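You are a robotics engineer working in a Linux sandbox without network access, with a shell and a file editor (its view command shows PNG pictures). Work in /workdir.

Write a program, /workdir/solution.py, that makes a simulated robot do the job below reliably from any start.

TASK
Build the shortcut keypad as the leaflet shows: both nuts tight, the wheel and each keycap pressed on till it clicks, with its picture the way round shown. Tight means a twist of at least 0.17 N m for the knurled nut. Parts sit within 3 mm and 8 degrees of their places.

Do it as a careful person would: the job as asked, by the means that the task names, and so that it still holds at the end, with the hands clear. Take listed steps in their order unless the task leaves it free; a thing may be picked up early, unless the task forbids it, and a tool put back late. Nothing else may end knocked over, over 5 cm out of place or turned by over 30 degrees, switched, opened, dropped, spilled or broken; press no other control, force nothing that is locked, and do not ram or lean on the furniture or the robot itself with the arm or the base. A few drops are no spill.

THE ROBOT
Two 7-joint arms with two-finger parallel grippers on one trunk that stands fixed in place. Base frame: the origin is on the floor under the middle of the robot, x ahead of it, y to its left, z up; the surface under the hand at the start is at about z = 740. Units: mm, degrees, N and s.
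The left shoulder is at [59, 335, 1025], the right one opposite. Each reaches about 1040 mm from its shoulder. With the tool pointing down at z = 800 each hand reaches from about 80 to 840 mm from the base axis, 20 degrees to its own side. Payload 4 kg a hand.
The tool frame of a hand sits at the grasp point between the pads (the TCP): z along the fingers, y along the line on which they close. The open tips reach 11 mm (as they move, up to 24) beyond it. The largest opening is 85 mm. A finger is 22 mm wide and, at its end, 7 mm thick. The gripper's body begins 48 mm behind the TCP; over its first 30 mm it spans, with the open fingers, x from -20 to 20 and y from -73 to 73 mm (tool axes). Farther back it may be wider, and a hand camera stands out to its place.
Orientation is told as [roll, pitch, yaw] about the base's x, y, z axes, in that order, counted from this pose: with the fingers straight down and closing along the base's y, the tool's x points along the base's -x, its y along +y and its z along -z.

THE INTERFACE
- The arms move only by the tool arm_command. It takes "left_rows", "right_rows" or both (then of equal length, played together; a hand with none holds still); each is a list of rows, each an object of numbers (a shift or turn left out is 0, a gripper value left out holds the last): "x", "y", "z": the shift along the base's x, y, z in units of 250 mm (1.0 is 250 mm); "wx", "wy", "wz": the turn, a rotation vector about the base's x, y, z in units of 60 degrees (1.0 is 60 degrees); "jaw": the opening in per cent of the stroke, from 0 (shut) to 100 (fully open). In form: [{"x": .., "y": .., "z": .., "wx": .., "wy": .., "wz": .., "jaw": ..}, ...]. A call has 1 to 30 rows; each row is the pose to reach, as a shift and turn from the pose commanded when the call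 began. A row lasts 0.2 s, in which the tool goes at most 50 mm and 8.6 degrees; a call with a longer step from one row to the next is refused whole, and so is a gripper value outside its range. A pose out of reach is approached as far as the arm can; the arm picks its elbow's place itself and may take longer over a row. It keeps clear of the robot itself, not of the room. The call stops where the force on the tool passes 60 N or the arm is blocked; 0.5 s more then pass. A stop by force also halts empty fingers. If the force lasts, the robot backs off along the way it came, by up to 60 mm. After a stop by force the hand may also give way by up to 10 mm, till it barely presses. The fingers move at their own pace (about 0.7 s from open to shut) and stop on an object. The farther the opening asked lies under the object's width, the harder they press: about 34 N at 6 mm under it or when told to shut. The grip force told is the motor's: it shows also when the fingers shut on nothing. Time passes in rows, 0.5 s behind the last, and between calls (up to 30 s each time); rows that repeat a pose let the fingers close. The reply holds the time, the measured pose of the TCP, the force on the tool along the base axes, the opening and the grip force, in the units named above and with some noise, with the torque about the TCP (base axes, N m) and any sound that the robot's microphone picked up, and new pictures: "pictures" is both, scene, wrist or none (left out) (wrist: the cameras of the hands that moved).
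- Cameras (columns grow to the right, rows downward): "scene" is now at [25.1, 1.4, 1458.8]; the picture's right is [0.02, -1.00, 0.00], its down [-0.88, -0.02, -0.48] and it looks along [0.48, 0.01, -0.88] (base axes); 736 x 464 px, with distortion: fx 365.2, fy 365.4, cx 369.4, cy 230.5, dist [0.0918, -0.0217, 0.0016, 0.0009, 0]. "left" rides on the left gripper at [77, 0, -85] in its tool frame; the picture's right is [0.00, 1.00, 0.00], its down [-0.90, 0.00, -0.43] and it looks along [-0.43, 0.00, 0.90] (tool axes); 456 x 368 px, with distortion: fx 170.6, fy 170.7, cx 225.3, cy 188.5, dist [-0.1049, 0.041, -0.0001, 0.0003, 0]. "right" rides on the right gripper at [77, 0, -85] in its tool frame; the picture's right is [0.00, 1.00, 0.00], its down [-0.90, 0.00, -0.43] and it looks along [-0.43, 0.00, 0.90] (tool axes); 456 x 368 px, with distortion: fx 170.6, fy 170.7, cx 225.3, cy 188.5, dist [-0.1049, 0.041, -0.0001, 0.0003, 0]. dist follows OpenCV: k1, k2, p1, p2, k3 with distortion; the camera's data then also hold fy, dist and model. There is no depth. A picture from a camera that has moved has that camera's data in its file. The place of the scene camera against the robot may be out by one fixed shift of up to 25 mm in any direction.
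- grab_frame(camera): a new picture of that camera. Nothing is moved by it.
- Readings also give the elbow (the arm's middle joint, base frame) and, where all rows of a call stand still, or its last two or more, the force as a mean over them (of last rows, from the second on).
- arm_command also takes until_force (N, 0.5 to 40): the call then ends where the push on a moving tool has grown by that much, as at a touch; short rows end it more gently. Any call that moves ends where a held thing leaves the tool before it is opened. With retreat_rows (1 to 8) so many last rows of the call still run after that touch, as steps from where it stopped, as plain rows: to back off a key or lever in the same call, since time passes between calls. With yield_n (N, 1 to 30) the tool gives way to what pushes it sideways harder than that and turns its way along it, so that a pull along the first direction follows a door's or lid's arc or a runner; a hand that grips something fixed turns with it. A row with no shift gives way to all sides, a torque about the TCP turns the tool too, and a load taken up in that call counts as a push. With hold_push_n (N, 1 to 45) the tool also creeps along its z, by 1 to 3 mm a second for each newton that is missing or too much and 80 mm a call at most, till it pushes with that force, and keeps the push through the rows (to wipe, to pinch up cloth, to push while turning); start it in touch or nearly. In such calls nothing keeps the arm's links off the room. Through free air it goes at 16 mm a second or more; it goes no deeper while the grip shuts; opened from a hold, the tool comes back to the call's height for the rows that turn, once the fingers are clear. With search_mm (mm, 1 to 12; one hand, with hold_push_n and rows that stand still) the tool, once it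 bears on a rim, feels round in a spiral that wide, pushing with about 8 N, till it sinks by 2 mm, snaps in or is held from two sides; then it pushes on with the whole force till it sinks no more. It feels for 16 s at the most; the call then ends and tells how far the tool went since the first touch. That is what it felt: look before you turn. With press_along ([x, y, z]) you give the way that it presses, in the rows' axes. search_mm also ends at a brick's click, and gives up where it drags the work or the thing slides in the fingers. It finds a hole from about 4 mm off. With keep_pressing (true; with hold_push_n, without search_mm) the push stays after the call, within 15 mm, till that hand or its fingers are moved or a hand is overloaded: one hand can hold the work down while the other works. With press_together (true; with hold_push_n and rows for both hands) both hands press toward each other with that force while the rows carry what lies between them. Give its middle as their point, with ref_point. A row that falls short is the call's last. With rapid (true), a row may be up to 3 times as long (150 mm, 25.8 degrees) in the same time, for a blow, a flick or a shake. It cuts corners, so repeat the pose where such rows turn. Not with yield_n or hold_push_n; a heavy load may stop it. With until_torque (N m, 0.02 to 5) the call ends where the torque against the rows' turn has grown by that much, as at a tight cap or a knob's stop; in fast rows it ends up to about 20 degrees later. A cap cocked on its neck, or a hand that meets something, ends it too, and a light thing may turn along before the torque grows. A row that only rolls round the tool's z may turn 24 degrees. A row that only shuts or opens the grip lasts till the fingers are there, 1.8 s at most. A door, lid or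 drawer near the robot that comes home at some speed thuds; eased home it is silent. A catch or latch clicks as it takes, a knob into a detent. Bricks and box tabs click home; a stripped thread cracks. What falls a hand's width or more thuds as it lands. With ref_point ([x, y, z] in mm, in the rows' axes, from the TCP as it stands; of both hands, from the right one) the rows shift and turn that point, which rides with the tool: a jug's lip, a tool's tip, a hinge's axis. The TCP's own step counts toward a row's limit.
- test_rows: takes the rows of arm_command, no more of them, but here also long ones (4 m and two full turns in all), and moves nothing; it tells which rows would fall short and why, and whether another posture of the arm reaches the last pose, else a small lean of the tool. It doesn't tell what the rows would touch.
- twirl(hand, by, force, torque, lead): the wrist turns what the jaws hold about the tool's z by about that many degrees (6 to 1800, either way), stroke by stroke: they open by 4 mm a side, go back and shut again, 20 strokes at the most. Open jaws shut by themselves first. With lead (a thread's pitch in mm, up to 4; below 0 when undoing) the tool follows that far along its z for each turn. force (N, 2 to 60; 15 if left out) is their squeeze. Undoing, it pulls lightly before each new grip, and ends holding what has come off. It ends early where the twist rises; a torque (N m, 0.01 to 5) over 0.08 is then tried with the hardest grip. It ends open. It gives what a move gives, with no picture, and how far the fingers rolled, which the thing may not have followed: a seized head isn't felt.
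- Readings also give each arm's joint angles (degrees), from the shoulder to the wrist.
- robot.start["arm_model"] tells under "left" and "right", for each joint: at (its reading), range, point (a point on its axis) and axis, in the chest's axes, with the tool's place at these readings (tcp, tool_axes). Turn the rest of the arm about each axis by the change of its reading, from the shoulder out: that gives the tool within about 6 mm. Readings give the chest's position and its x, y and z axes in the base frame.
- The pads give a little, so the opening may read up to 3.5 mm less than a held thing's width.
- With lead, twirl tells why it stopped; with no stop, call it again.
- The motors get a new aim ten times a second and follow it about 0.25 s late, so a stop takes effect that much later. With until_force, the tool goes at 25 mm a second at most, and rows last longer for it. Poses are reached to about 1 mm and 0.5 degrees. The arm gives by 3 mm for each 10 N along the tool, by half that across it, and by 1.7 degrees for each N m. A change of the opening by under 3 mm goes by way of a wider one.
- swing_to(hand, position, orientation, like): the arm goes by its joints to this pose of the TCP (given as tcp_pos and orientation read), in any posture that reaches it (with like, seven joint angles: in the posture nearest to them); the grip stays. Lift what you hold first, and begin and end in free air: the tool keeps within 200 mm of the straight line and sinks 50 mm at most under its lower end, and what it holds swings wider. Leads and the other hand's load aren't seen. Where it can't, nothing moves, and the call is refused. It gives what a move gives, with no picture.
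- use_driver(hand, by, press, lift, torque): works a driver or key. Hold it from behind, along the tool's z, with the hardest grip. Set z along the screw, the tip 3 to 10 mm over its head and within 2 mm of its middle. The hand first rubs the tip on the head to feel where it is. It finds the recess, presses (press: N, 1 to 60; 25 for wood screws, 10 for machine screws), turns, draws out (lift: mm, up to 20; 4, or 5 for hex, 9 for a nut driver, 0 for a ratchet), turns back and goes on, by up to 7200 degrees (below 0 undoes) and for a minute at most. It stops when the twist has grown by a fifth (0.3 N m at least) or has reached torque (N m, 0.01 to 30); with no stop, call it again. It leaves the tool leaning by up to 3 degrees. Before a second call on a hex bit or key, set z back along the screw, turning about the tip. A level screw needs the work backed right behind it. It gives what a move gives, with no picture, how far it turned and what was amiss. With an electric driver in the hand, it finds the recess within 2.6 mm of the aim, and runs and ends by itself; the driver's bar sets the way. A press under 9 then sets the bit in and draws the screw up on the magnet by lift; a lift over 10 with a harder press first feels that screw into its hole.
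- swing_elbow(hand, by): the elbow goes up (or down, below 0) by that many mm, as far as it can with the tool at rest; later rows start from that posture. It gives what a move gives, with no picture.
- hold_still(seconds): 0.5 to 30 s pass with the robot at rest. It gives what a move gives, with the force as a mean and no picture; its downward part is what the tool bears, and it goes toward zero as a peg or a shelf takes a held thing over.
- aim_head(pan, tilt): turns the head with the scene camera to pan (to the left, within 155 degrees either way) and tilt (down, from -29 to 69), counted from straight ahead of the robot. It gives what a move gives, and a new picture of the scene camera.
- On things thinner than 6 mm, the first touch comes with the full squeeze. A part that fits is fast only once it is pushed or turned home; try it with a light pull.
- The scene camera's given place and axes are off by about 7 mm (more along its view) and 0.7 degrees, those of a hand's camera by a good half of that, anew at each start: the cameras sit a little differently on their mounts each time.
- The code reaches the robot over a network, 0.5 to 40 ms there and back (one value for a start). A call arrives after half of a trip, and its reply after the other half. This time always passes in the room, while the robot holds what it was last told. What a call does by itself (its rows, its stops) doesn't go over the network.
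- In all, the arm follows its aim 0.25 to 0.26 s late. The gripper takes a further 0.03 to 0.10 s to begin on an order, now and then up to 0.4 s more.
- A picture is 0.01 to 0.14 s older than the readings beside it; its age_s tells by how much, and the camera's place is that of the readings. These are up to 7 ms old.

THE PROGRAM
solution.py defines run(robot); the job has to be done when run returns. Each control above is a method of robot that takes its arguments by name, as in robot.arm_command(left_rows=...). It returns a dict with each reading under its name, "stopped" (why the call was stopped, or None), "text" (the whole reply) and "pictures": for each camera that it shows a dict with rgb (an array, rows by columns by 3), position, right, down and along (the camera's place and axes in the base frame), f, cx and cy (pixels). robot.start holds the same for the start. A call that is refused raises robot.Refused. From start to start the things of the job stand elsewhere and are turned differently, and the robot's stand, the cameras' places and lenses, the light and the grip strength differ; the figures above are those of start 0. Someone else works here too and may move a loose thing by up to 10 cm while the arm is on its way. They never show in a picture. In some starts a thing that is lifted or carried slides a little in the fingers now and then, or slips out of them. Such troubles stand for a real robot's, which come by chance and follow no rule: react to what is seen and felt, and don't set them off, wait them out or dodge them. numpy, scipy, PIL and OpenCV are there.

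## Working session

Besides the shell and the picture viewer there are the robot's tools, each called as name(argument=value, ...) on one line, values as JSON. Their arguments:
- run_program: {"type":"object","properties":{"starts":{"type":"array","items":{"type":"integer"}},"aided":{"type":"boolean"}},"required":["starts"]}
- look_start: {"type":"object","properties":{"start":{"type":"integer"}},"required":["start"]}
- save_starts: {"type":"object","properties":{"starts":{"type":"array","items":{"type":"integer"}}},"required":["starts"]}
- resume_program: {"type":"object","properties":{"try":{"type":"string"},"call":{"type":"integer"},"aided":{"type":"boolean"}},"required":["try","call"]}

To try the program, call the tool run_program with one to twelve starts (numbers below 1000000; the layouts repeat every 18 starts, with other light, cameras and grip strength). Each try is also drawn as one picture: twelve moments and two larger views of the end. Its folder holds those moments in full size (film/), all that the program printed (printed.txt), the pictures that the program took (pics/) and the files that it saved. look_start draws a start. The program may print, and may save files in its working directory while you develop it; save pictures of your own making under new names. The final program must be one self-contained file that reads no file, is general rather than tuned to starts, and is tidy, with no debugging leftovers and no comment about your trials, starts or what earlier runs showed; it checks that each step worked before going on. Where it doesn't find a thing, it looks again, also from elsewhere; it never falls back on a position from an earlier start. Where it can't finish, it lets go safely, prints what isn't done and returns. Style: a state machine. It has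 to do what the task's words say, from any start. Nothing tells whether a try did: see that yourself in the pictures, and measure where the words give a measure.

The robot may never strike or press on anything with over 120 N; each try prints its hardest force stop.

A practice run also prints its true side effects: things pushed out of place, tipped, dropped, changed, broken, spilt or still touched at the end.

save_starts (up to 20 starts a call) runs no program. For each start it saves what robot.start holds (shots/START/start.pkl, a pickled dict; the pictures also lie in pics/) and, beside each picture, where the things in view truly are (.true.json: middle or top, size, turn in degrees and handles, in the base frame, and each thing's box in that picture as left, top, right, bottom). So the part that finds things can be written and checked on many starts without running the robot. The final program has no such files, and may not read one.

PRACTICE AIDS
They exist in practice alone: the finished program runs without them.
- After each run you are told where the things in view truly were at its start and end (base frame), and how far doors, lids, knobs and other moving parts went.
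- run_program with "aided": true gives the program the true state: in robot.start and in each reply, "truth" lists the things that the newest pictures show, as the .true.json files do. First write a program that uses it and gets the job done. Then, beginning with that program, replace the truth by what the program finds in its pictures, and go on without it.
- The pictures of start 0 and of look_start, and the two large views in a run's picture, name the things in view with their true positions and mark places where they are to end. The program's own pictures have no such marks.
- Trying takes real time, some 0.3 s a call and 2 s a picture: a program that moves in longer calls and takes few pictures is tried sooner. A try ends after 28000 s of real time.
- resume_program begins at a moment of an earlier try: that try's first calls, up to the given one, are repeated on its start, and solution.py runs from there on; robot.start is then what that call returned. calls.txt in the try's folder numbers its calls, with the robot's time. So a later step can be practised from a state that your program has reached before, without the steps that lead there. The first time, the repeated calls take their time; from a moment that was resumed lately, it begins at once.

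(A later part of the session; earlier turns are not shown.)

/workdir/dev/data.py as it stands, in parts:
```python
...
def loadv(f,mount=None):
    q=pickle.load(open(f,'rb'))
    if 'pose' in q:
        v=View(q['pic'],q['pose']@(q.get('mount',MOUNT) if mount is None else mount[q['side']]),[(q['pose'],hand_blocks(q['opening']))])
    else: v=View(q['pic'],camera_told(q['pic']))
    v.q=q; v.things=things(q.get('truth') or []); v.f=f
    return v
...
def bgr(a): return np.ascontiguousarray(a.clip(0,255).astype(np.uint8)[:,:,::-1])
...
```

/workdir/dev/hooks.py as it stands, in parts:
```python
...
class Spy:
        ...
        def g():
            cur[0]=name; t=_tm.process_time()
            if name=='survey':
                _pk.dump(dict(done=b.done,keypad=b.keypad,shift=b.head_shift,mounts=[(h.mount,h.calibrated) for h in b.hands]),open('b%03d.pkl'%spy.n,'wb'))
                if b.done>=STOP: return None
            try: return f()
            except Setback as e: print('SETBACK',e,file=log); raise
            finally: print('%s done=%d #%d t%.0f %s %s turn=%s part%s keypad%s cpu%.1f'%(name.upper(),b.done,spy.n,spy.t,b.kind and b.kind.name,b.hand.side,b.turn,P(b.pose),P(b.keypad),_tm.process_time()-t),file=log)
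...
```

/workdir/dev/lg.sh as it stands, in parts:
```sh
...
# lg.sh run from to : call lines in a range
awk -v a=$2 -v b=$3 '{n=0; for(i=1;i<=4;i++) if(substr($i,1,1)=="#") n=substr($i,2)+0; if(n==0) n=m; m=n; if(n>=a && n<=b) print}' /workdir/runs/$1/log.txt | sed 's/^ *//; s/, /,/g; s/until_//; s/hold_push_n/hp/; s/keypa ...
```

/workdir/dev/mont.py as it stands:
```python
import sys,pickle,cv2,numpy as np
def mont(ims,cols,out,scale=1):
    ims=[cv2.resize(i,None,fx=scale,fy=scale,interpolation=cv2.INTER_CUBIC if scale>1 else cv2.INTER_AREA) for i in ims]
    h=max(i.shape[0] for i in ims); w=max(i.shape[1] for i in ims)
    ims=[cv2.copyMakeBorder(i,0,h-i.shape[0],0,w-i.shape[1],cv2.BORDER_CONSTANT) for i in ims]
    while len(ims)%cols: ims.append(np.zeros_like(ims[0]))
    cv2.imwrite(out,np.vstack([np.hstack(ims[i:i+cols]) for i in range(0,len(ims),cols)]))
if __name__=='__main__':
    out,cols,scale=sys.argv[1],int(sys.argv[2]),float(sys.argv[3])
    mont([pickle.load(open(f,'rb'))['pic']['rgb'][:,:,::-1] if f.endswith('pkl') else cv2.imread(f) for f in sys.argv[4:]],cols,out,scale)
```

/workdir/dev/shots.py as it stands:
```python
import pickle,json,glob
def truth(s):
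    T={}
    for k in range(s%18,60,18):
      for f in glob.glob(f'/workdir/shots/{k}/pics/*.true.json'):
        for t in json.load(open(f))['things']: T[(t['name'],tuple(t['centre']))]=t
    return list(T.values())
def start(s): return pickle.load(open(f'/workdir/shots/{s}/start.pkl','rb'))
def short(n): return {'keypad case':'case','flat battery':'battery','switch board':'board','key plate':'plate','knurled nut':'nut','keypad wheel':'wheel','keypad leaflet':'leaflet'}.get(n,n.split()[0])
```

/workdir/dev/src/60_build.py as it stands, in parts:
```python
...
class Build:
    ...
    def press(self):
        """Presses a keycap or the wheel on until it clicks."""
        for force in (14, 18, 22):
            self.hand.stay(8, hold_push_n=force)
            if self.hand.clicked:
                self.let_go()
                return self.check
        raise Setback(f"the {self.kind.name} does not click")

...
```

```bash
cd /workdir/dev; cat > t.py <<'EOF'
from data import *
ims=[]
for f in ['024_start1/v028_carry','024_start1/v031_carry','024_start0/v443_check','024_start0/v433_carry']+[g[len('/workdir/runs/'):-4] for g in sorted(glob.glob('/workdir/runs/024_start0/v*_carry.pkl'))[1:4:2]]:
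    ims.append(bgr(loadv('/workdir/runs/'+f+'.pkl').rgb))
mont(ims,3,'../tmp/a.png',1.3)
A=np.vstack([np.loadtxt(f) for f in glob.glob('../runs/024_*/miss.txt')])
A=A[A[:,4]==0]
for name,m in [('tiny',(A[:,2]>.05)&(A[:,2]<1.1)),('slow',(A[:,2]>1.1)&(A[:,2]<4)),('guard',(A[:,2]>5)&(A[:,3]==1)),('5-15',(A[:,2]>5)&(A[:,2]<15)&(A[:,3]==0)),('15-26',(A[:,2]>15)&(A[:,2]<26)&(A[:,3]==0)),('fast',(A[:,2]>26)&(A[:,3]==0))]:
    print(name,m.sum(),A[m,5:8].mean(0),A[m,5:8].std(0))
B=A[A[:,2]>.3]
for lag in (1,2,3,5,8): print(lag,(B[lag:,5:8]*B[:-lag,5:8]).mean(0))
EOF
python3 t.py
```

```text
tiny 41 [ 0.29  0.16 -0.2 ] [0.51 0.48 0.57]
slow 72 [ 0.18 -0.03 -0.04] [0.59 0.54 0.55]
guard 58 [-0.01 -0.29 -0.2 ] [0.98 0.87 0.9 ]
5-15 33 [ 0.08 -0.26 -0.3 ] [0.9  0.84 1.07]
15-26 91 [ 0.04 -0.32  0.  ] [0.87 0.91 0.98]
fast 163 [ 0.14 -0.18 -0.19] [1.2  1.41 1.33]
1 [0.27 0.3  0.42]
2 [0.18 0.22 0.25]
3 [0.09 0.14 0.13]
5 [-0.04  0.08  0.12]
8 [0.08 0.09 0.1 ]
```

View /workdir/tmp/a.png

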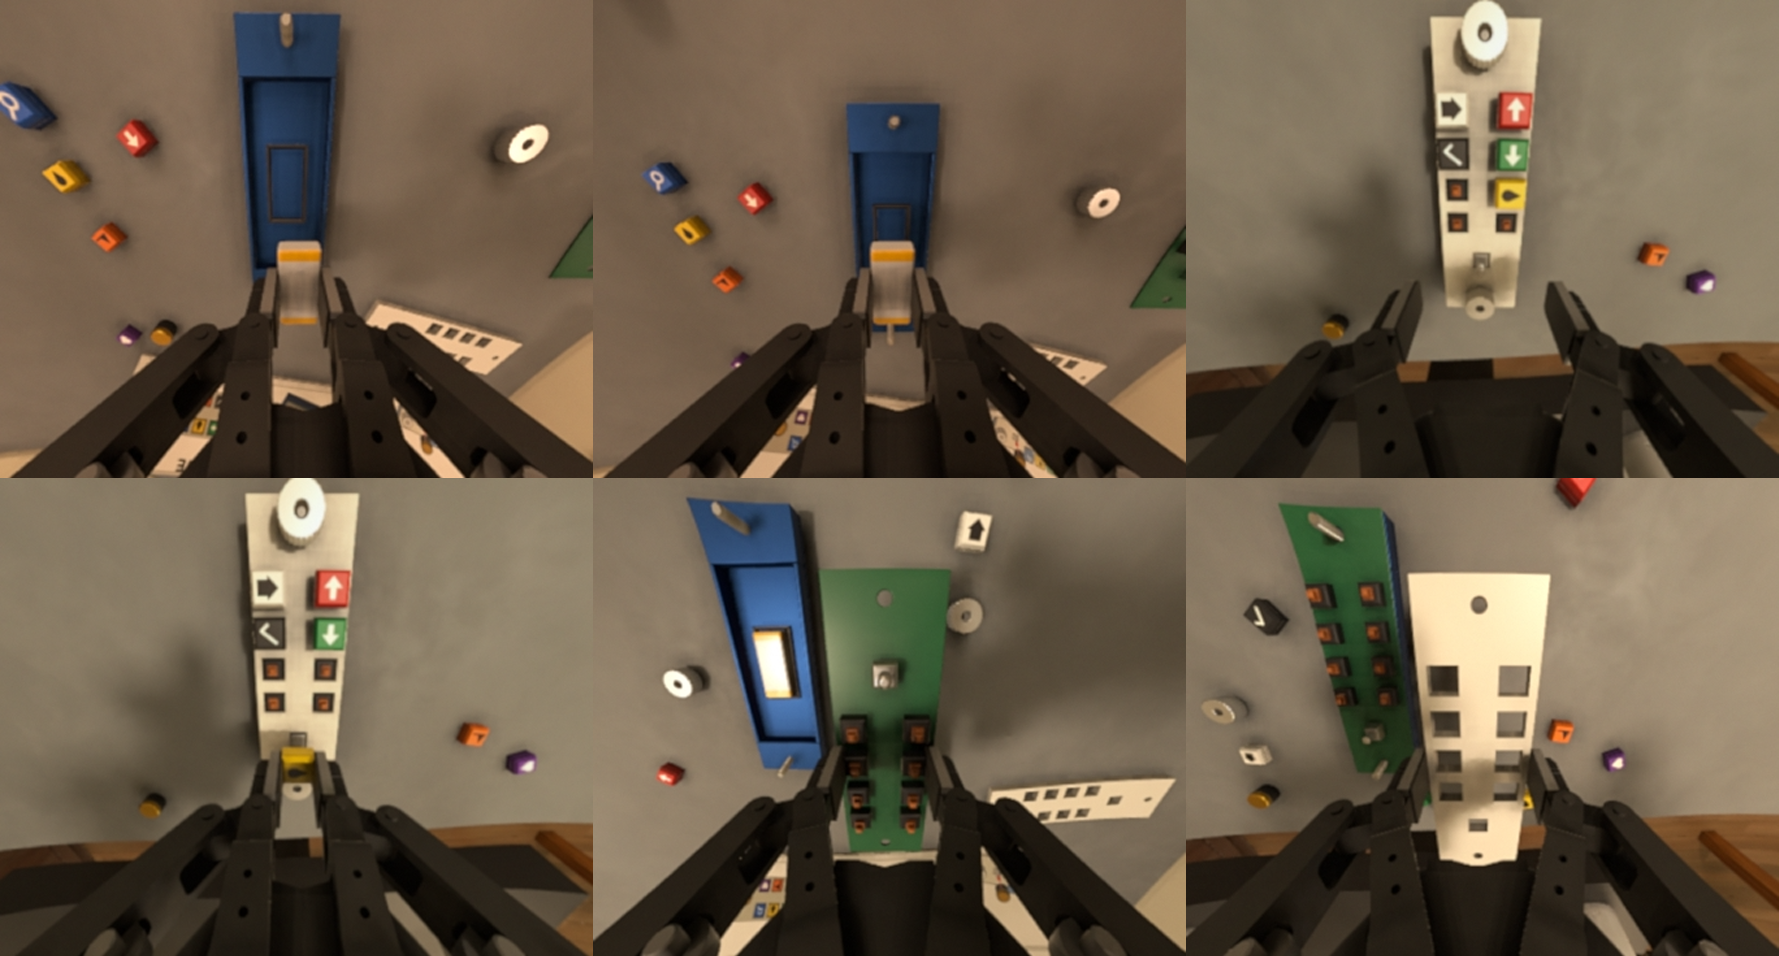

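```bash
cd /workdir; for s in 0 1; do grep -B7 -E '^PRESS.*wheel' runs/024_start$s/log.txt | sed 's/^ *//; s/, /,/g; s/as was asked.*lies on/STOP/' | cut -c1-150; done; grep -B5 -E '^TIGHTEN' runs/024_start[01]/log.txt -h | sed 's/^ *//; s/, /,/g; s/[a-z]* hand.*amount aske/STOP/; s/hold_push_n/hp/' | cut -c1-160 | grep -E 'torque'; grep -B5 -E '^START_NUT' runs/024_start1/log.txt -h | sed 's/^ *//; s/, /,/g; s/as was asked.*lies on/STOP/' | cut -c1-150; grep -c RUN_DOWN runs/024_*/log.txt; grep -h 'hold_push_n=1.5' runs/024_*/log.txt | cut -c1-20,100-150; grep -h heard runs/024_*/log.txt | grep -v snap | cut -c1-150
```

```text
#546 t906 l n1 -> 449.8 -84.8 90.4 y175.5 w21.3 F[0.3,-0.3,-0.2] M[-0.04,0.0,0.01]   | wheel [  2.2  -0.2 -19.4] y-110 tilt0 g34
#547 t907 l n1 until_force=3 -> 449.5 -82.9 71.9 y175.0 w21.3 F[-0.7,0.1,-0.2] M[-0.02,0.0,0.0]   | wheel [  1.5  -0.1 -19.9] y-110 tilt0 g34
#548 t909 l n7 until_force=2 -> 449.7 -83.0 67.6 y175.0 w21.3 F[-0.2,0.0,0.7] M[0.02,0.02,0.03]  STOP  | wheel [  2.3   0.  -19.6] y-110 tilt0 g34
INSERT done=13 #548 t909 wheel left turn=30 part(369.2 80.3 0.0 y0.0) keypad(499.3 -86.7 0.0 y175.2) cpu0.0
#549 t911 l n8 hold_push_n=14 -> 449.6 -82.8 58.3 y175.0 w21.3 F[-5.3,4.5,12.5] M[0.14,0.08,0.01]  ['heard: snap'] | wheel [  1.4  -0.2 -19.3] y-110 t
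#550 t912 l n3 -> 449.6 -82.8 58.3 y175.0 w21.3 F[-0.3,2.2,0.5] M[0.08,0.0,-0.01]   | wheel [  1.4  -0.2 -19.3] y-110 tilt0 g34
#551 t913 l n1 jaw=30 -> 449.6 -83.6 58.2 y175.0 w30.5 F[-0.1,0.5,-0.7] M[0.02,-0.04,0.02]   
PRESS done=13 #551 t913 wheel left turn=30 part(369.2 80.3 0.0 y0.0) keypad(499.3 -86.7 0.0 y175.2) cpu0.0
#533 t865 r n1 -> 502.4 25.0 92.3 y9.9 w21.1 F[-0.3,-1.5,-0.1] M[-0.01,-0.01,0.02]   | wheel [  1.6   0.  -19.3] y113 tilt0 g32
#534 t866 r n1 until_force=3 -> 501.4 25.8 71.9 y10.0 w21.1 F[0.0,0.2,0.6] M[0.02,0.02,0.0]   | wheel [  1.6   0.2 -18.9] y113 tilt0 g32
#535 t868 r n7 until_force=2 -> 502.4 26.6 65.6 y10.0 w21.1 F[-0.6,-0.3,-0.2] M[0.0,0.01,0.04]   | wheel [  1.6   0.4 -18.6] y113 tilt0 g32
INSERT done=13 #535 t868 wheel right turn=0 part(629.0 -85.8 0.0 y0.0) keypad(454.7 18.1 0.0 y10.0) cpu0.0
#536 t870 r n8 hold_push_n=14 -> 502.2 26.6 58.0 y10.0 w21.1 F[-3.6,-3.2,13.6] M[-0.14,0.11,-0.02]  ['heard: snap'] | wheel [  1.8   0.4 -19. ] y113 t
#537 t871 r n3 -> 502.2 26.7 58.0 y10.0 w21.1 F[-0.8,-3.4,4.9] M[-0.07,0.04,0.0]   | wheel [  1.8   0.3 -19. ] y113 tilt0 g32
#538 t873 r n1 jaw=30 -> 502.2 26.7 58.0 y10.0 w30.2 F[-0.9,-0.3,0.5] M[-0.04,-0.02,0.01]   
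PRESS done=13 #538 t873 wheel right turn=0 part(629.0 -85.8 0.0 y0.0) keypad(454.7 18.1 0.0 y10.0) cpu0.0
#176 t328 l n8 hp=5 until_torque=0.24000000000000002 -> 582.6 -88.3 56.4 y-157.9 w22.7 F[-2.1,2.0,5.4] M[0.02,0.03,0.09]   | nut [  0.4   0.3 -19.4] y-25 tilt0 
#189 t340 l n8 hp=5 until_torque=0.21000000000000002 -> 582.6 -88.0 56.8 y-140.3 w22.3 F[-0.6,-0.4,1.4] M[0.03,0.0,-0.07] STOP  | nut [  0.4   0.  -19.8] y-33 t
#191 t342 l n3 hp=5 until_torque=0.26 -> 582.6 -88.0 56.8 y-141.0 w22.3 F[-0.2,0.4,0.7] M[-0.01,-0.03,-0.05] STOP  | nut [  0.4   1.  -19.8] y-34 tilt0 g34
#307 t572 r n8 hp=5 until_torque=0.2 -> 417.6 -77.5 56.5 y6.9 w21.9 F[0.4,-1.2,-0.1] M[-0.01,0.03,-0.07] STOP  | nut [  0.4  -0.5 -19.5] y172 tilt0 g34
#309 t575 r n3 hp=5 until_torque=0.26 -> 417.7 -77.5 56.4 y0.1 w22.3 F[-0.5,-0.4,0.6] M[0.02,-0.04,-0.05] STOP  | nut [  0.3  -0.5 -19.4] y167 tilt0 g34
#197 t340 l n8 hp=5 until_torque=0.2 -> 373.6 2.4 57.3 y-156.9 w22.2 F[0.3,-0.3,0.8] M[-0.03,-0.05,-0.06] STOP  | nut [ -0.6  -0.4 -20.3] y-52 tilt0 g32
#199 t343 l n3 hp=5 until_torque=0.26 -> 373.6 2.4 57.2 y-164.0 w22.2 F[0.9,0.7,0.7] M[0.03,-0.06,-0.1] STOP  | nut [ -0.6  -0.4 -20.2] y-57 tilt0 g32
#310 t552 r n8 hp=5 until_torque=0.2 -> 535.9 31.6 56.9 y20.8 w22.5 F[0.2,0.2,1.4] M[0.06,0.05,-0.06] STOP  | nut [  1.1   0.4 -19.9] y8 tilt0 g31
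#312 t554 r n3 hp=5 until_torque=0.26 -> 535.8 31.7 56.9 y15.3 w22.5 F[-0.1,0.0,0.6] M[0.07,0.02,-0.1] STOP  | nut [  1.2   0.3 -19.9] y2 tilt0 g32
#125 t187 l n6 -> 374.9 2.5 92.9 y10.2 w22.1 F[-0.1,0.1,0.3] M[-0.02,-0.04,-0.01]   | nut [  0.1   0.5 -20.9] y-37 tilt1 g32
#126 t188 l n1 until_force=3 -> 373.9 2.9 75.9 y9.7 w22.1 F[1.1,-0.2,0.4] M[0.0,0.03,-0.01]   | nut [  0.1   0.1 -20.9] y-38 tilt1 g32
#127 t190 l n8 until_force=2 -> 373.6 2.2 67.4 y9.8 w22.1 F[-0.3,-0.2,-1.2] M[0.03,-0.01,0.0]   | nut [ -0.6  -0.2 -20.4] y-38 tilt1 g31
INSERT done=3 #127 t190 nut left turn=30 part(393.8 171.3 0.0 y0.0) keypad(454.9 17.1 0.0 y9.9) cpu0.0
#128 t192 l n8 hold_push_n=4 -> 373.7 2.2 63.7 y9.8 w22.1 F[3.0,-0.5,2.5] M[0.12,0.07,-0.01]   | nut [  0.3  -0.2 -20.7] y-38 tilt0 g32
START_NUT done=3 #128 t192 nut left turn=30 part(373.3 2.2 34.9 y-20.2) keypad(454.9 17.1 0.0 y9.9) cpu0.0
--
#238 t401 r n2 -> 536.1 31.0 92.9 y10.1 w22.2 F[-1.6,0.0,0.7] M[-0.02,-0.04,-0.02]   | nut [ -1.1   0.  -19.9] y23 tilt1 g32
#239 t402 r n1 until_force=3 -> 536.7 32.3 76.9 y9.9 w22.2 F[0.1,1.0,0.1] M[-0.01,0.01,0.0]   | nut [ -1.7  -0.3 -19.9] y23 tilt1 g32
#240 t404 r n8 until_force=2 -> 538.0 31.8 68.5 y10.0 w22.2 F[-0.2,-0.5,0.3] M[-0.02,-0.02,0.01]   | nut [ -1.    0.2 -20.5] y23 tilt1 g32
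INSERT done=4 #240 t404 nut right turn=330 part(319.6 -156.1 0.0 y0.0) keypad(454.4 17.0 0.0 y9.9) cpu0.0
#241 t406 r n8 hold_push_n=4 -> 537.7 31.4 63.4 y9.9 w22.2 F[-1.3,-1.5,3.2] M[0.05,0.08,-0.01]   | nut [ -0.7  -0.4 -20.4] y23 tilt0 g32
START_NUT done=4 #241 t406 nut right turn=330 part(536.3 31.3 35.0 y39.9) keypad(454.4 17.0 0.0 y9.9) cpu0.0
runs/024_start0/log.txt:19
runs/024_start1/log.txt:18
    #411 t721 r n30 , 0.01]   | black [  2.6   0.4 -21.3] y176 tilt1 g3
    #438 t758 r n3 -> 501.7 -103.4 59.8 y175.3 w17.8 F[-0.6, 0.8, 3.3] M[0.03, 0.03, 0.04]  ['heard: pop'] | yellow [  1.3  -0.6 -19.8] y175 tilt1 g34
```

```bash
cd /workdir/dev; wc -l src/*; cat src/10_geometry.py src/20_parts.py src/30_view.py
```

```text
   96 src/10_geometry.py
  177 src/20_parts.py
   36 src/30_view.py
  175 src/35_find.py
   86 src/40_survey.py
  150 src/50_hand.py
  148 src/55_plan.py
  366 src/60_build.py
 1234 total
"""Builds the shortcut keypad of the leaflet: battery, board, plate, two nuts, eight caps, wheel.

Lengths are in mm and angles in degrees. Poses are 4 x 4 matrices in the base frame, with
heights counted from the table top. A part's frame lies in the middle of its underside. The
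keypad's x axis points to the wheel. A hand's frame lies at the TCP with z up and y along the
closing line; its camera rides on the -x side.
"""
from dataclasses import dataclass, field, replace
from itertools import product

import cv2
import numpy as np
from numpy.linalg import inv, norm
from scipy.ndimage import (binary_opening, distance_transform_edt, gaussian_filter,
                           gaussian_filter1d, label, maximum_filter)
from scipy.optimize import least_squares
from scipy.spatial import cKDTree
from scipy.spatial.transform import Rotation

TABLE = 740.0


class Setback(Exception):
    """A step did not work out; the text says what was seen or felt."""


# ---------------------------------------------------------------- geometry

def frame(x=0.0, y=0.0, z=0.0, yaw=0.0, pitch=0.0, roll=0.0):
    pose = np.eye(4)
    pose[:3, :3] = Rotation.from_euler("xyz", [roll, pitch, yaw], degrees=True).as_matrix()
    pose[:3, 3] = x, y, z
    return pose


def moved(pose, points):
    return np.asarray(points, float) @ pose[:3, :3].T + pose[:3, 3]


def heading(pose):
    return np.degrees(np.arctan2(pose[1, 0], pose[0, 0]))


def level(pose, z):
    """The pose set upright at height z."""
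    return frame(pose[0, 3], pose[1, 3], z, heading(pose))


def apart(a, b):
    return norm(a[:2, 3] - b[:2, 3])


def wrap(angle, period=360.0):
    return (angle + period / 2) % period - period / 2


def turn_between(a, b):
    """The rotation vector that takes pose a to pose b."""
    return Rotation.from_matrix(b[:3, :3] @ a[:3, :3].T).as_rotvec(degrees=True)


def lattice(half_x, half_y, step):
    """A grid of points in the plane z = 0, indexed [x, y], with the origin in its middle."""
    nx, ny = int(half_x / step), int(half_y / step)
    x, y = np.mgrid[-nx:nx + 1, -ny:ny + 1] * float(step)
    return np.dstack([x, y, 0 * x])


def block(x, y, length, width, bottom, top):
    return [[x - length / 2, y - width / 2, bottom], [x + length / 2, y + width / 2, top]]


def screened(points, eye, blocks):
    """Tells for each point whether one of the blocks lies between it and the eye."""
    def crossed(origins, low, high):
        ray = eye - origins + 1e-9
        a, b = (low + 0.02 - origins) / ray, (high - 0.02 - origins) / ray
        enter, leave = np.minimum(a, b).max(-1), np.maximum(a, b).min(-1)
        return (leave > np.maximum(enter, 0)) & (enter < 1)

    blocks = np.reshape(blocks, (-1, 2, 3))
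    hit = crossed(points, blocks[:, 0].min(0, initial=0), blocks[:, 1].max(0, initial=0))
    hit[hit] = np.any([crossed(points[hit], *corners) for corners in blocks], 0)
    return hit


def gap(pose, balls, solids):
    """The least distance from balls (x, y, z, radius) riding on a pose to (pose, blocks) solids."""
    least = 1000.0
    for place, blocks in solids:
        points = moved(inv(place) @ pose, balls[:, :3])[:, None]
        low, high = np.array(blocks, float).transpose(1, 0, 2)
        distance = norm(points - np.clip(points, low, high), axis=2) - balls[:, 3:]
        least = min(least, distance.min())
    return least


# ---------------------------------------------------------------- the parts

def disc(x, y, radius):
    """Flat shapes are functions that give each point's distance from the shape, below 0 inside."""
    return lambda p: np.hypot(p[..., 0] - x, p[..., 1] - y) - radius


def ring(x, y, radius, width):
    return lambda p: np.abs(disc(x, y, radius)(p)) - width / 2


def polygon(*corners):
    corners = np.array(corners, float)
    normals = (np.roll(corners, -1, 0) - corners)[:, ::-1] * [1, -1]
    normals /= norm(normals, axis=1, keepdims=True)
    normals *= np.sign(((corners - corners.mean(0)) * normals).sum(1, keepdims=True))
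    return lambda p: ((p[..., None, :2] - corners) * normals).sum(-1).max(-1)


def bar(x0, y0, x1, y1, width):
    a, b, side = np.array([[x0, y0], [x1, y1], [y0 - y1, x1 - x0]], float)
    side *= width / 2 / norm(side)
    return polygon(a + side, b + side, b - side, a - side)


def square(x, y, side):
    return bar(x - side / 2, y, x + side / 2, y, side)


def box_rim(x, y, length, width, z):
    """Rims are arrays of points on an edge with their tangents: x, y, z, dx, dy, dz."""
    rim = []
    for side in (-1, 1):
        rim += [(x + t, y + side * width / 2, z, 1, 0, 0) for t in spaced(length)]
        rim += [(x + side * length / 2, y + t, z, 0, 1, 0) for t in spaced(width)]
    return np.array(rim, float)


def spaced(length):
    return np.linspace(-0.5, 0.5, int(length / 2.1)) * (length - 3.6)


def round_rim(x, y, diameter, z):
    angle = np.linspace(0, 2 * np.pi, max(int(2 * diameter), 16), endpoint=False)
    c, s = np.cos(angle), np.sin(angle)
    return np.c_[x + diameter / 2 * c, y + diameter / 2 * s, z + 0 * c, -s, c, 0 * c]


@dataclass(eq=False)
class Kind:
    """What a part looks like, how it is held and how it goes on."""
    name: str
    size: tuple             # length, width, height
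    period: float           # the turn after which it looks the same; 0 if it is round
    face: tuple             # half length, half width and height of the patch with its pattern
    pattern: list           # (shade, shape), painted in this order on shade 0
    contrast: tuple         # the weights of red, green and blue that bring the pattern out
    grip: tuple             # where along x it is held, its width there, height of the fingertips
    entry: float = 0.0      # height of its underside where it first meets the keypad
    seat: float = 0.0       # height of its underside when it is home
    tint: tuple = None      # its lightness, redness and yellowness against the table
    least: float = 0.4      # the least quality of a fit that counts as a find
    rims: list = field(default_factory=list)
    blocks: list = field(default_factory=list)

    @property
    def long(self):
        return self.size[0] > 100

    def bulk(self, margin=0.0):
        length, width, height = self.size
        return [block(0, 0, length + 2 * margin, width + 2 * margin, 0, height)]


LIGHT, DARK = (0.33, 0.33, 0.33), (-0.33, -0.33, -0.33)
GREEN, YELLOW, BLUE = (-1.0, 1.0, 0.0), (0.5, 0.5, -1.0), (-0.5, -0.5, 1.0)
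KEYS = [(x, y) for y in (17, -17) for x in (-50, -27, -4, 19)]
STUDS = [(-83, 0), (83, 0)]
SHAFT = (49, 0)

CASE = Kind(
    "case", (190, 58, 43), 180, (106, 41, 13), [(1, bar(-97, 0, 97, 0, 62))], BLUE, (0, 58, 5),
    rims=[box_rim(0, 0, 189.6, 57.7, 19), box_rim(0, 0, 189.6, 57.7, 0),
          box_rim(0, 0, 132, 52, 19), box_rim(0, 0, 132, 52, 7.1)]
    + [round_rim(*stud, 4.4, 42.5) for stud in STUDS],
    blocks=[block(0, 0, 189.6, 57.7, 0, 7.1)]
    + [block(0, side * 27.42, 189.6, 2.85, 0, 19) for side in (-1, 1)]
    + [block(side * 80.4, 0, 28.8, 57.7, 0, 19) for side in (-1, 1)]
    + [block(*stud, 8, 8, 0, 42.5) for stud in STUDS])
BATTERY = Kind(
    "battery", (50, 22, 11.3), 180, (30, 15, 11.3),
    [(1, bar(side * 20.5, 0, side * 25, 0, 22)) for side in (-1, 1)], YELLOW, (0, 22, 3),
    entry=10, seat=7.2, tint=(0.56, 0.01, 0.01), least=0.5,
    rims=[box_rim(0, 0, 50, 22, 11.3), box_rim(0, 0, 50, 22, 0)],
    blocks=[block(0, 0, 50, 22, 0, 11.3)])
BOARD = Kind(
    "board", (190, 58, 22), 360, (103, 37, 3),
    [(1, bar(-95, 0, 95, 0, 58)), (0, square(*SHAFT, 11))]
    + [(-0.3, square(*key, 15)) for key in KEYS], GREEN, (-4, 48, 2.7),
    entry=42.5, seat=19,
    rims=[box_rim(0, 0, 190, 58, 1.65), box_rim(0, 0, 190, 58, 0),
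          box_rim(*SHAFT, 10, 10, 11.4), round_rim(*SHAFT, 6, 22)]
    + [round_rim(*stud, 7.3, 1.65) for stud in STUDS]
    + [box_rim(*key, side, side, z) for key in KEYS
       for side, z in ((13.6, 1.65), (13.6, 9.4), (7, 13.5))],
    blocks=[block(0, 0, 190, 58, 0, 1.65), block(*SHAFT, 6, 6, 1, 22)]
    + [block(*key, side, side, 1, z) for key in KEYS
       for side, z in ((13.6, 9.4), (10, 13.2), (5, 17))])
PLATE = Kind(
    "plate", (190, 58, 8), 360, (103, 37, 8),
    [(1, bar(-95, 0, 95, 0, 58)), (-0.5, square(*SHAFT, 12.8))]
    + [(-0.5, square(*key, 14.7)) for key in KEYS], LIGHT, (0, 58, 2),
    entry=42.5, seat=20.8,
    rims=[box_rim(0, 0, 190.3, 58.3, 8), box_rim(0, 0, 190, 58, 0), box_rim(*SHAFT, 12.8, 12.8, 8)]
    + [round_rim(*stud, 6.4, 8) for stud in STUDS]
    + [box_rim(*key, 14.7, 14.7, 8) for key in KEYS],
    blocks=[block(0, 0, 190, 58, 0, 8)])
NUT = Kind(
    "nut", (23, 23, 16), 0, (14, 14, 16), [(1, disc(0, 0, 11.4)), (-1, disc(0, 0, 3.1))],
    LIGHT, (0, 22.8, 4.5), entry=42.5, seat=28.8, tint=(0.2, 0.03, 0.06), least=0.62,
    rims=[round_rim(0, 0, 22.8, 16), round_rim(0, 0, 6.1, 16)])
WHEEL = Kind(
    "wheel", (22, 22, 17), 0, (14, 14, 16.5), [(1, disc(0, 0, 10.6))],
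    YELLOW, (0, 22, 4), entry=41.5, seat=30.8, tint=(-0.67, 0.2, 0.7),
    rims=[round_rim(0, 0, 21, 16.3)])

# The leaflet leans back on its stand; its frame lies in the middle of its foot.
SHEET = frame(roll=63) @ frame(y=148.5)
SHEET_RIM = box_rim(0, 0, 420, 297, 0)[::3]
LEAFLET = Kind(
    "leaflet", (420, 135, 265), 360, (240, 30, 0), [(1, bar(-212, 30, 212, 30, 60))], LIGHT, None,
    rims=[np.c_[moved(SHEET, SHEET_RIM[:, :3]), SHEET_RIM[:, 3:] @ SHEET[:3, :3].T]])


def keycap(colour, tint, contrast, *icon):
    half = 7 if contrast is LIGHT else 6.3
    return Kind(colour + " keycap", (18, 18, 12.6), 360, (half, half, 12.6),
                [(1, shape) for shape in icon], contrast, (0, 18, 2),
                entry=36, seat=32.6, tint=tint, least=0.5)


# In the order of KEYS: back, forward, drop, magnifier; house, tick, flag, heart.
CAPS = [
    keycap("red", (-0.47, 0.68, 0.48), LIGHT,
           bar(5.6, 0, -1, 0, 3.6), polygon((0, 5.3), (-6.05, 0), (0, -5.3))),
    keycap("green", (-0.47, -0.36, 0.15), LIGHT,
           bar(-5.6, 0, 1, 0, 3.6), polygon((0, 5.3), (6.05, 0), (0, -5.3))),
    keycap("yellow", (-0.18, 0.18, 1.04), DARK,
           disc(0, -2, 3.35), polygon((-2.75, -0.4), (2.75, -0.4), (0, 5.7))),
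    keycap("blue", (-0.31, -0.22, -0.48), LIGHT,
           ring(-1.7, 1.7, 3.35, 2.05), bar(0.65, -0.65, 5.45, -5.45, 2.15)),
    keycap("white", (0.18, 0.03, 0.08), DARK,
           bar(0, -5, 0, 1, 7.15), polygon((-5.5, 0.25), (5.5, 0.25), (0, 5.5))),
    keycap("black", (-0.75, 0.05, 0.09), LIGHT,
           bar(-5.15, 0.2, -1.1, -4.15, 2.15), bar(-1.7, -4.35, 5.55, 5.1, 2.15)),
    keycap("orange", (-0.39, 0.51, 0.79), DARK,
           bar(-3.45, -5.6, -3.45, 5.6, 0.95), polygon((-3.45, 5.6), (4.95, 2.3), (-3.45, -0.85))),
    keycap("purple", (-0.21, 0.24, -0.24), LIGHT,
           disc(2.8, 1.8, 3.25), disc(-2.8, 1.8, 3.25), disc(0, 0, 2),
           polygon((-6.25, 0.6), (6.25, 0.6), (0, -6.4))),
]

# The leaflet's steps: each part with its place on the keypad.
STEPS = ([(BATTERY, (0, 0)), (BOARD, (0, 0)), (PLATE, (0, 0))] + [(NUT, stud) for stud in STUDS]
         + [(CAPS[i], KEYS[i]) for i in (0, 1, 4, 5, 2, 6, 3, 7)] + [(WHEEL, SHAFT)])



def keypad_after(steps):
    """The case with the parts of these steps on it, as one part."""
    top = [CASE, *(kind for kind, _ in steps if kind.long)][-1]
    blocks = [corners + [*place, kind.seat] for kind, place in [(CASE, (0, 0)), *steps]
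              for corners in np.array(kind.blocks or kind.bulk(1))]
    return replace(top, name="keypad", size=(190, 58, 48), grip=CASE.grip, blocks=blocks,
                   face=(*top.face[:2], top.face[2] + top.seat),
                   rims=[rim + [0, 0, top.seat, 0, 0, 0] for rim in top.rims])

# ---------------------------------------------------------------- seeing

class View:
    """A picture, the pose of its camera, and the (pose, blocks) solids that hide parts of it."""

    def __init__(self, picture, pose, screens=()):
        self.picture, self.pose, self.screens = picture, pose, list(screens)
        self.rgb = np.asarray(picture["rgb"], np.float32)

    def pixels(self, points):
        lens = self.picture
        x, y, z = np.moveaxis(moved(inv(self.pose), points), -1, 0)
        x, y = x / np.maximum(z, 1.0), y / np.maximum(z, 1.0)
        k1, k2, p1, p2, k3 = lens["dist"]
        r = np.minimum(x * x + y * y, 4.0)
        gain = 1 + r * (k1 + r * (k2 + r * k3))
        u = x * gain + 2 * p1 * x * y + p2 * (r + 2 * x * x)
        v = y * gain + 2 * p2 * x * y + p1 * (r + 2 * y * y)
        return np.stack([lens["f"] * u + lens["cx"], lens["fy"] * v + lens["cy"]], -1) - 0.5

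    def sees(self, points):
        pixels = self.pixels(points)
        seen = ((pixels > 3) & (pixels < np.array(self.rgb.shape[1::-1]) - 4)).all(-1)
        for place, blocks in self.screens:
            local = inv(place)
            seen &= ~screened(moved(local, points), moved(local, self.pose[:3, 3]), blocks)
        return seen

    def sample(self, pixels):
        return cv2.remap(self.rgb, pixels.astype(np.float32), None, cv2.INTER_CUBIC,
                         borderMode=cv2.BORDER_REPLICATE).clip(0)

    def colours(self, points):
        return self.sample(self.pixels(points))
```

```bash
cd /workdir/dev; cat src/35_find.py src/40_survey.py
```

```text
FLAT = ("x", "y", "yaw")


def tints(rgb):
    """Lightness, redness and yellowness on a logarithmic scale."""
    return np.log(rgb + 8) @ np.array([LIGHT, np.negative(GREEN), YELLOW], np.float32).T


def painted(kind, points, blur):
    shade = np.zeros(points.shape[:2])
    step = norm(points[1, 0] - points[0, 0])
    for value, shape in kind.pattern:
        shade += (value - shade) * np.clip(0.5 - shape(points) / step, 0, 1)
    return gaussian_filter(shade, blur / step).astype(np.float32)


def peaks(score, spacing, least):
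    """Indices of the local maxima above a least score, the best first."""
    found = np.argwhere((score == maximum_filter(score, spacing)) & (score > least))
    return sorted(map(tuple, found), key=lambda index: -score[index])


def match(view, kind, around, radius, step, yaws):
    """Slides and turns a part's pattern about a pose; gives (correlation, pose), the best first."""
    half_x, half_y, height = kind.face
    span = np.hypot(half_x, half_y) + step
    patch = lattice(span, span, step)
    window = (np.clip(0.5 + (half_x - np.abs(patch[..., 0])) / step, 0, 1)
              * np.clip(0.5 + (half_y - np.abs(patch[..., 1])) / step, 0, 1))
    stencil = np.dstack([painted(kind, patch, max(0.85, 0.6 * step)), window]).astype(np.float32)
    middle = len(patch) // 2
    grid = lattice(*(np.broadcast_to(radius, 2) + span), step)
    points = moved(around @ frame(z=height), grid)
    rgb = view.colours(points)
    shades = np.log(rgb + 8) if sum(kind.contrast) == 0 else 2 * np.sqrt(rgb / (np.median(rgb) + 8))
    image = (shades @ kind.contrast).astype(np.float32)
    image -= image.mean()
    inner = (slice(middle, -middle),) * 2
    best, best_yaw = np.full(image[inner].shape, -1.0), np.zeros(image[inner].shape)
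    for yaw in yaws:
        turn = cv2.getRotationMatrix2D((middle, middle), float(yaw), 1)
        pattern, weight = cv2.split(cv2.warpAffine(stencil, turn, stencil.shape[:2]))
        weight /= weight.sum()
        pattern -= (pattern * weight).sum()
        cross, mean, power = (cv2.matchTemplate(a, b, cv2.TM_CCORR) for a, b in
                              ((image, pattern * weight), (image, weight), (image ** 2, weight)))
        score = cross / np.sqrt((np.abs(power - mean ** 2) + 0.03 ** 2) * (pattern ** 2 * weight).sum())
        best_yaw[score > best] = yaw
        best = np.maximum(best, score)
    found = [i for i in peaks(best, int(half_y / step) * 2 + 1, 0.4)[:12]
             if view.sees(points[inner][i][None])[0]]
    return [(best[i], around @ frame(*grid[inner][i], best_yaw[i])) for i in found]


class Edges:
    """The strongest colour steps within reach pixels of a part's visible rims."""

    def __init__(self, view, kind, pose, reach):
        rims = np.vstack(kind.rims)
        number = np.concatenate([np.full(len(rim), i) for i, rim in enumerate(kind.rims)])
        seen = view.sees(moved(pose, rims[:, :3]))
        seen &= ~screened(rims[:, :3], moved(inv(pose), view.pose[:3, 3]), kind.blocks)
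        if seen.sum() < 14:
            raise Setback(f"too little of the {kind.name} is in view")
        self.view, self.points, number = view, rims[seen, :3], number[seen]
        pixels = view.pixels(moved(pose, self.points))
        along = view.pixels(moved(pose, self.points + 0.1 * rims[seen, 3:])) - pixels
        along /= norm(along, axis=1, keepdims=True) + 1e-12
        self.across = along[:, ::-1] * [-1, 1]

        offsets = np.arange(-reach - 1, reach + 1.01, 0.25)
        lines = pixels[:, None] + offsets[:, None] * self.across[:, None]
        profile = np.mean([view.sample(lines + s * along[:, None]) for s in (-0.8, 0, 0.8)], 0)
        slope = 4 * norm(gaussian_filter1d(profile, 2.4, axis=1, order=1, mode="nearest"), axis=2)
        crest = (slope == maximum_filter(slope, (1, 3))) & (np.abs(offsets) <= reach)
        pick = (crest * slope * np.exp(-0.5 * (offsets / reach) ** 2)).argmax(1)
        a, b, c = (slope[np.arange(len(pick)), pick + i] for i in (-1, 0, 1))
        offset = offsets[pick] + 0.125 * (a - c) / np.minimum(a - 2 * b + c, -1e-6) * crest.any(1)
        self.found = pixels + offset[:, None] * self.across
        self.strength = crest.any(1) * b / (b + 5)

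        # Rims that run side by side in the picture cannot be told apart and count for less.
        i, j = cKDTree(pixels).query_pairs(3.0, output_type="ndarray").T
        twins = (number[i] != number[j]) & (np.abs((along[i] * along[j]).sum(1)) > 0.8)
        self.trust = np.ones(len(pixels))
        self.trust[np.r_[i[twins], j[twins]]] = 0.3

    def distances(self, pose):
        return ((self.view.pixels(moved(pose, self.points)) - self.found) * self.across).sum(1)

    def misfit(self, pose):
        return self.distances(pose) * self.strength * self.trust

    def support(self, pose):
        """From 0 to 1: how much of the rims lies on clear edges."""
        return np.average(self.strength * np.exp(-self.distances(pose) ** 2), weights=self.trust)


def solve(misfit, count, reach):
    """The small corrections that bring a misfit in pixels to its least, outliers aside."""
    return least_squares(lambda v: np.r_[misfit(v), 0.02 * v], np.zeros(count), loss="cauchy",
                         f_scale=max(0.2, reach / 8), max_nfev=15).x


def refine(view, kind, pose, free=FLAT):
    """Fits a part that lies close to a pose; gives (quality from 0 to 1, pose)."""
    if not kind.rims:
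        found = match(view, kind, pose, 1.6, 0.2, np.arange(-9, 9.1, 1.5))
        return (2 * found[0][0] - 1.2, found[0][1]) if found else (0.0, pose)
    free = [axis for axis in free if kind.period or axis != "yaw"]
    try:
        for reach in (5, 3, 2, 1.5) if kind.long else (2, 1.5, 1.5):
            edges = Edges(view, kind, pose, reach)
            change = solve(lambda v: edges.misfit(pose @ frame(**dict(zip(free, v)))), len(free), reach)
            pose = pose @ frame(**dict(zip(free, change)))
    except Setback:
        return 0.0, pose
    return edges.support(pose), pose


def right_colour(view, kind, pose):
    """Whether a keycap's colour, set against the picture's mostly grey middle, is the right one."""
    grey = np.median(tints(view.rgb[20:200:4, ::4]), (0, 1))
    tint = tints(view.colours(moved(pose @ frame(z=kind.face[2]), lattice(7, 7, 1)))).mean((0, 1))
    errors = [norm((tint - grey - cap.tint)[1:]) for cap in CAPS]
    return errors[CAPS.index(kind)] < min(errors) + 0.2


def fits(view, kind, around, radius, sway=180.0, free=FLAT, heights=(0,)):
    """(quality, pose) of all that passes for a part within radius mm and sway degrees of a pose."""
    step, stride = (2.0, 3.0) if kind.long else (1.0, 6.0) if kind is BATTERY else (0.8, 10.0)
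    count = int(min(sway, kind.period / 2) / stride)
    for height in heights:
        found = match(view, kind, frame(z=height) @ around, radius, step,
                      np.arange(-count, count + 1) * stride)
        for score, rough in found[:4] + [(0.6, around)] * kind.long:
            if score < 0.55 or (kind in CAPS and not right_colour(view, kind, rough)):
                continue
            for x, yaw in ((0, 0), (-3, 1), (3, -1), (-6, -1), (6, 1))[:5 if kind.long else 1]:
                quality, pose = refine(view, kind, rough @ frame(x, yaw=yaw), free)
                if quality > kind.least:
                    yield quality + score / 4, pose


def find(view, kind, around, radius, sway=180.0, free=FLAT, heights=(0,)):
    """The pose of a part within radius mm and sway degrees of a pose, or None."""
    for quality, pose in sorted(fits(view, kind, around, radius, sway, free, heights), key=lambda fit: -fit[0]):
        rivals = [cap for cap in CAPS if cap is not kind and (kind in CAPS or kind is NUT)]
        below = [pose @ frame(z=kind.face[2] - cap.face[2]) for cap in rivals]
        if all(other < quality for cap, spot in zip(rivals, below) for other, _ in fits(view, cap, spot, 4)):
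            return pose
    return None


def mount_correction(sightings, kind):
    """How a hand's camera sits off its assumed place, from (view, pose) sightings of one part.

    Gives that correction, the part's pose and the least support among the views."""
    edges = [Edges(view, kind, pose, 1.5) for view, pose in sightings]
    correction, pose = np.eye(4), level(sightings[0][1], 0)

    def apparent(view, change):
        camera = view.pose @ correction @ frame(*change[:6])
        return view.pose @ inv(camera) @ pose @ frame(change[6], change[7], 0, change[8])

    for reach in (40, 8, 2, 1.5, 1.5):
        change = solve(lambda v: np.concatenate([e.misfit(apparent(e.view, v)) for e in edges]), 9, reach)
        seen = [apparent(e.view, change) for e in edges]
        correction = correction @ frame(*change[:6])
        pose = pose @ frame(change[6], change[7], 0, change[8])
        if reach < 10:
            edges = [Edges(e.view, kind, place, min(reach, 2)) for e, place in zip(edges, seen)]
    return correction, pose, min(e.support(place) for e, place in zip(edges, seen))


# ---------------------------------------------------------------- the table from above

FIELD = frame(480, -20)         # the middle of what is searched, and its half length and width
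FIELD_SIZE = (330, 560)


def camera_pose(picture):
    pose = frame(*(np.array(picture["position"]) - [0, 0, TABLE]))
    u, _, v = np.linalg.svd(np.c_[picture["right"], picture["down"], picture["along"]])
    pose[:3, :3] = u @ v
    return pose


class Survey:
    """What the head camera shows: the bare table, the leaflet, the larger parts, small spots."""

    def __init__(self, view, wanted):
        """Wanted maps each larger part that is to be found to its last known pose, or to None."""
        self.view = view
        self.points = moved(FIELD, lattice(*FIELD_SIZE, 2))
        self.tint = tints(view.colours(self.points))
        self.leaflet = self.find_leaflet()
        view.screens = [(pose, [block(0, 0, 436, 313, -20, 5)]) for pose, _ in self.leaflet]
        smooth, self.table = self.find_table()
        self.parts = {}
        for kind, known in wanted.items():
            pose = self.find_part(kind, known)
            if pose is not None:
                self.parts[kind] = pose
                view.screens.append((pose, np.array(kind.blocks) + [[-5, -5, -1], [5, 5, 0]]))
        self.open = self.table & view.sees(self.points)
        self.bare = self.open & smooth
        self.margin = distance_transform_edt(self.open, 2)
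        self.spots = self.find_spots()

    def find_leaflet(self):
        """The leaflet as a list of solids, empty if it is not seen."""
        found = match(self.view, LEAFLET, frame(720), (200, 300), 4, np.arange(-120, -59, 2))
        refined = [refine(self.view, LEAFLET, pose @ frame(x)) for _, pose in found[:3]
                   for x in (-36, -18, 0, 18, 36)]
        quality, pose = max(refined, key=lambda fit: fit[0], default=(0, None))
        return [(pose @ SHEET, [block(0, 0, 420, 297, -20, 0)])] if quality > 0.3 else []

    def find_table(self):
        """Masks of what is grey and smooth, and of the table top with all that lies on it."""
        tint = gaussian_filter(self.tint, (1.2, 1.2, 0))
        middle = norm(self.points[..., :2] - [450, 0], axis=2) < 180
        grey = norm((tint - np.median(tint[middle], 0))[..., 1:], axis=2) < 0.12
        even = norm(np.dstack(np.gradient(tint, axis=(0, 1))), axis=2) < 0.032
        smooth = binary_opening(grey & even & self.view.sees(self.points), np.ones((5, 5)))
        patches = label(smooth)[0]
        main = patches == 1 + np.bincount(patches[middle], minlength=2)[1:].argmax()
        if main.sum() < 5000:
            raise Setback("the table is not seen")
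        outline = cv2.convexHull(np.argwhere(main)[:, ::-1])
        return smooth, cv2.fillConvexPoly(np.zeros(main.shape, np.uint8), outline, 1) > 0

    def find_part(self, kind, known):
        step, stride = (4, 6) if kind.long else (2.5, 12)
        if known is None:
            found = match(self.view, kind, FIELD, FIELD_SIZE, step, range(0, kind.period, stride))
        else:
            found = match(self.view, kind, known, 110, step, range(-18, 19, stride))
        found = [pose for _, pose in found if self.value(self.table, pose[:3, 3])]
        refined = [fit for pose in found[:3] for fit in match(self.view, kind, pose, 6, 1.5, range(-5, 6))]
        return max(refined + [(0.6, known)], key=lambda fit: fit[0])[1]

    def find_spots(self):
        """(pose, tint) of everything small that stands out from the table around it."""
        weight = self.bare[..., None] + 1e-4
        ground = gaussian_filter(self.tint * weight, (7, 7, 0)) / gaussian_filter(weight, (7, 7, 0))
        relief = (self.tint - ground) * self.open[..., None]
        strength = gaussian_filter(norm(relief * [1.7, 1, 1], axis=2), 3)
        colour = gaussian_filter(relief, (2.5, 2.5, 0))
        eye = self.view.pose[:3, 3]
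        middles = self.points + (eye - self.points) * 8 / eye[2]
        return [(frame(*middles[i][:2]), colour[i]) for i in peaks(strength, 17, 0.17)
                if self.margin[i] > 9]

    def value(self, layer, points):
        """What a map of the table holds at these points."""
        index = np.rint((points[..., :2] - self.points[0, 0, :2]) / 2).astype(int)
        index = index.clip(0, np.array(layer.shape) - 1)
        return layer[index[..., 0], index[..., 1]]
```

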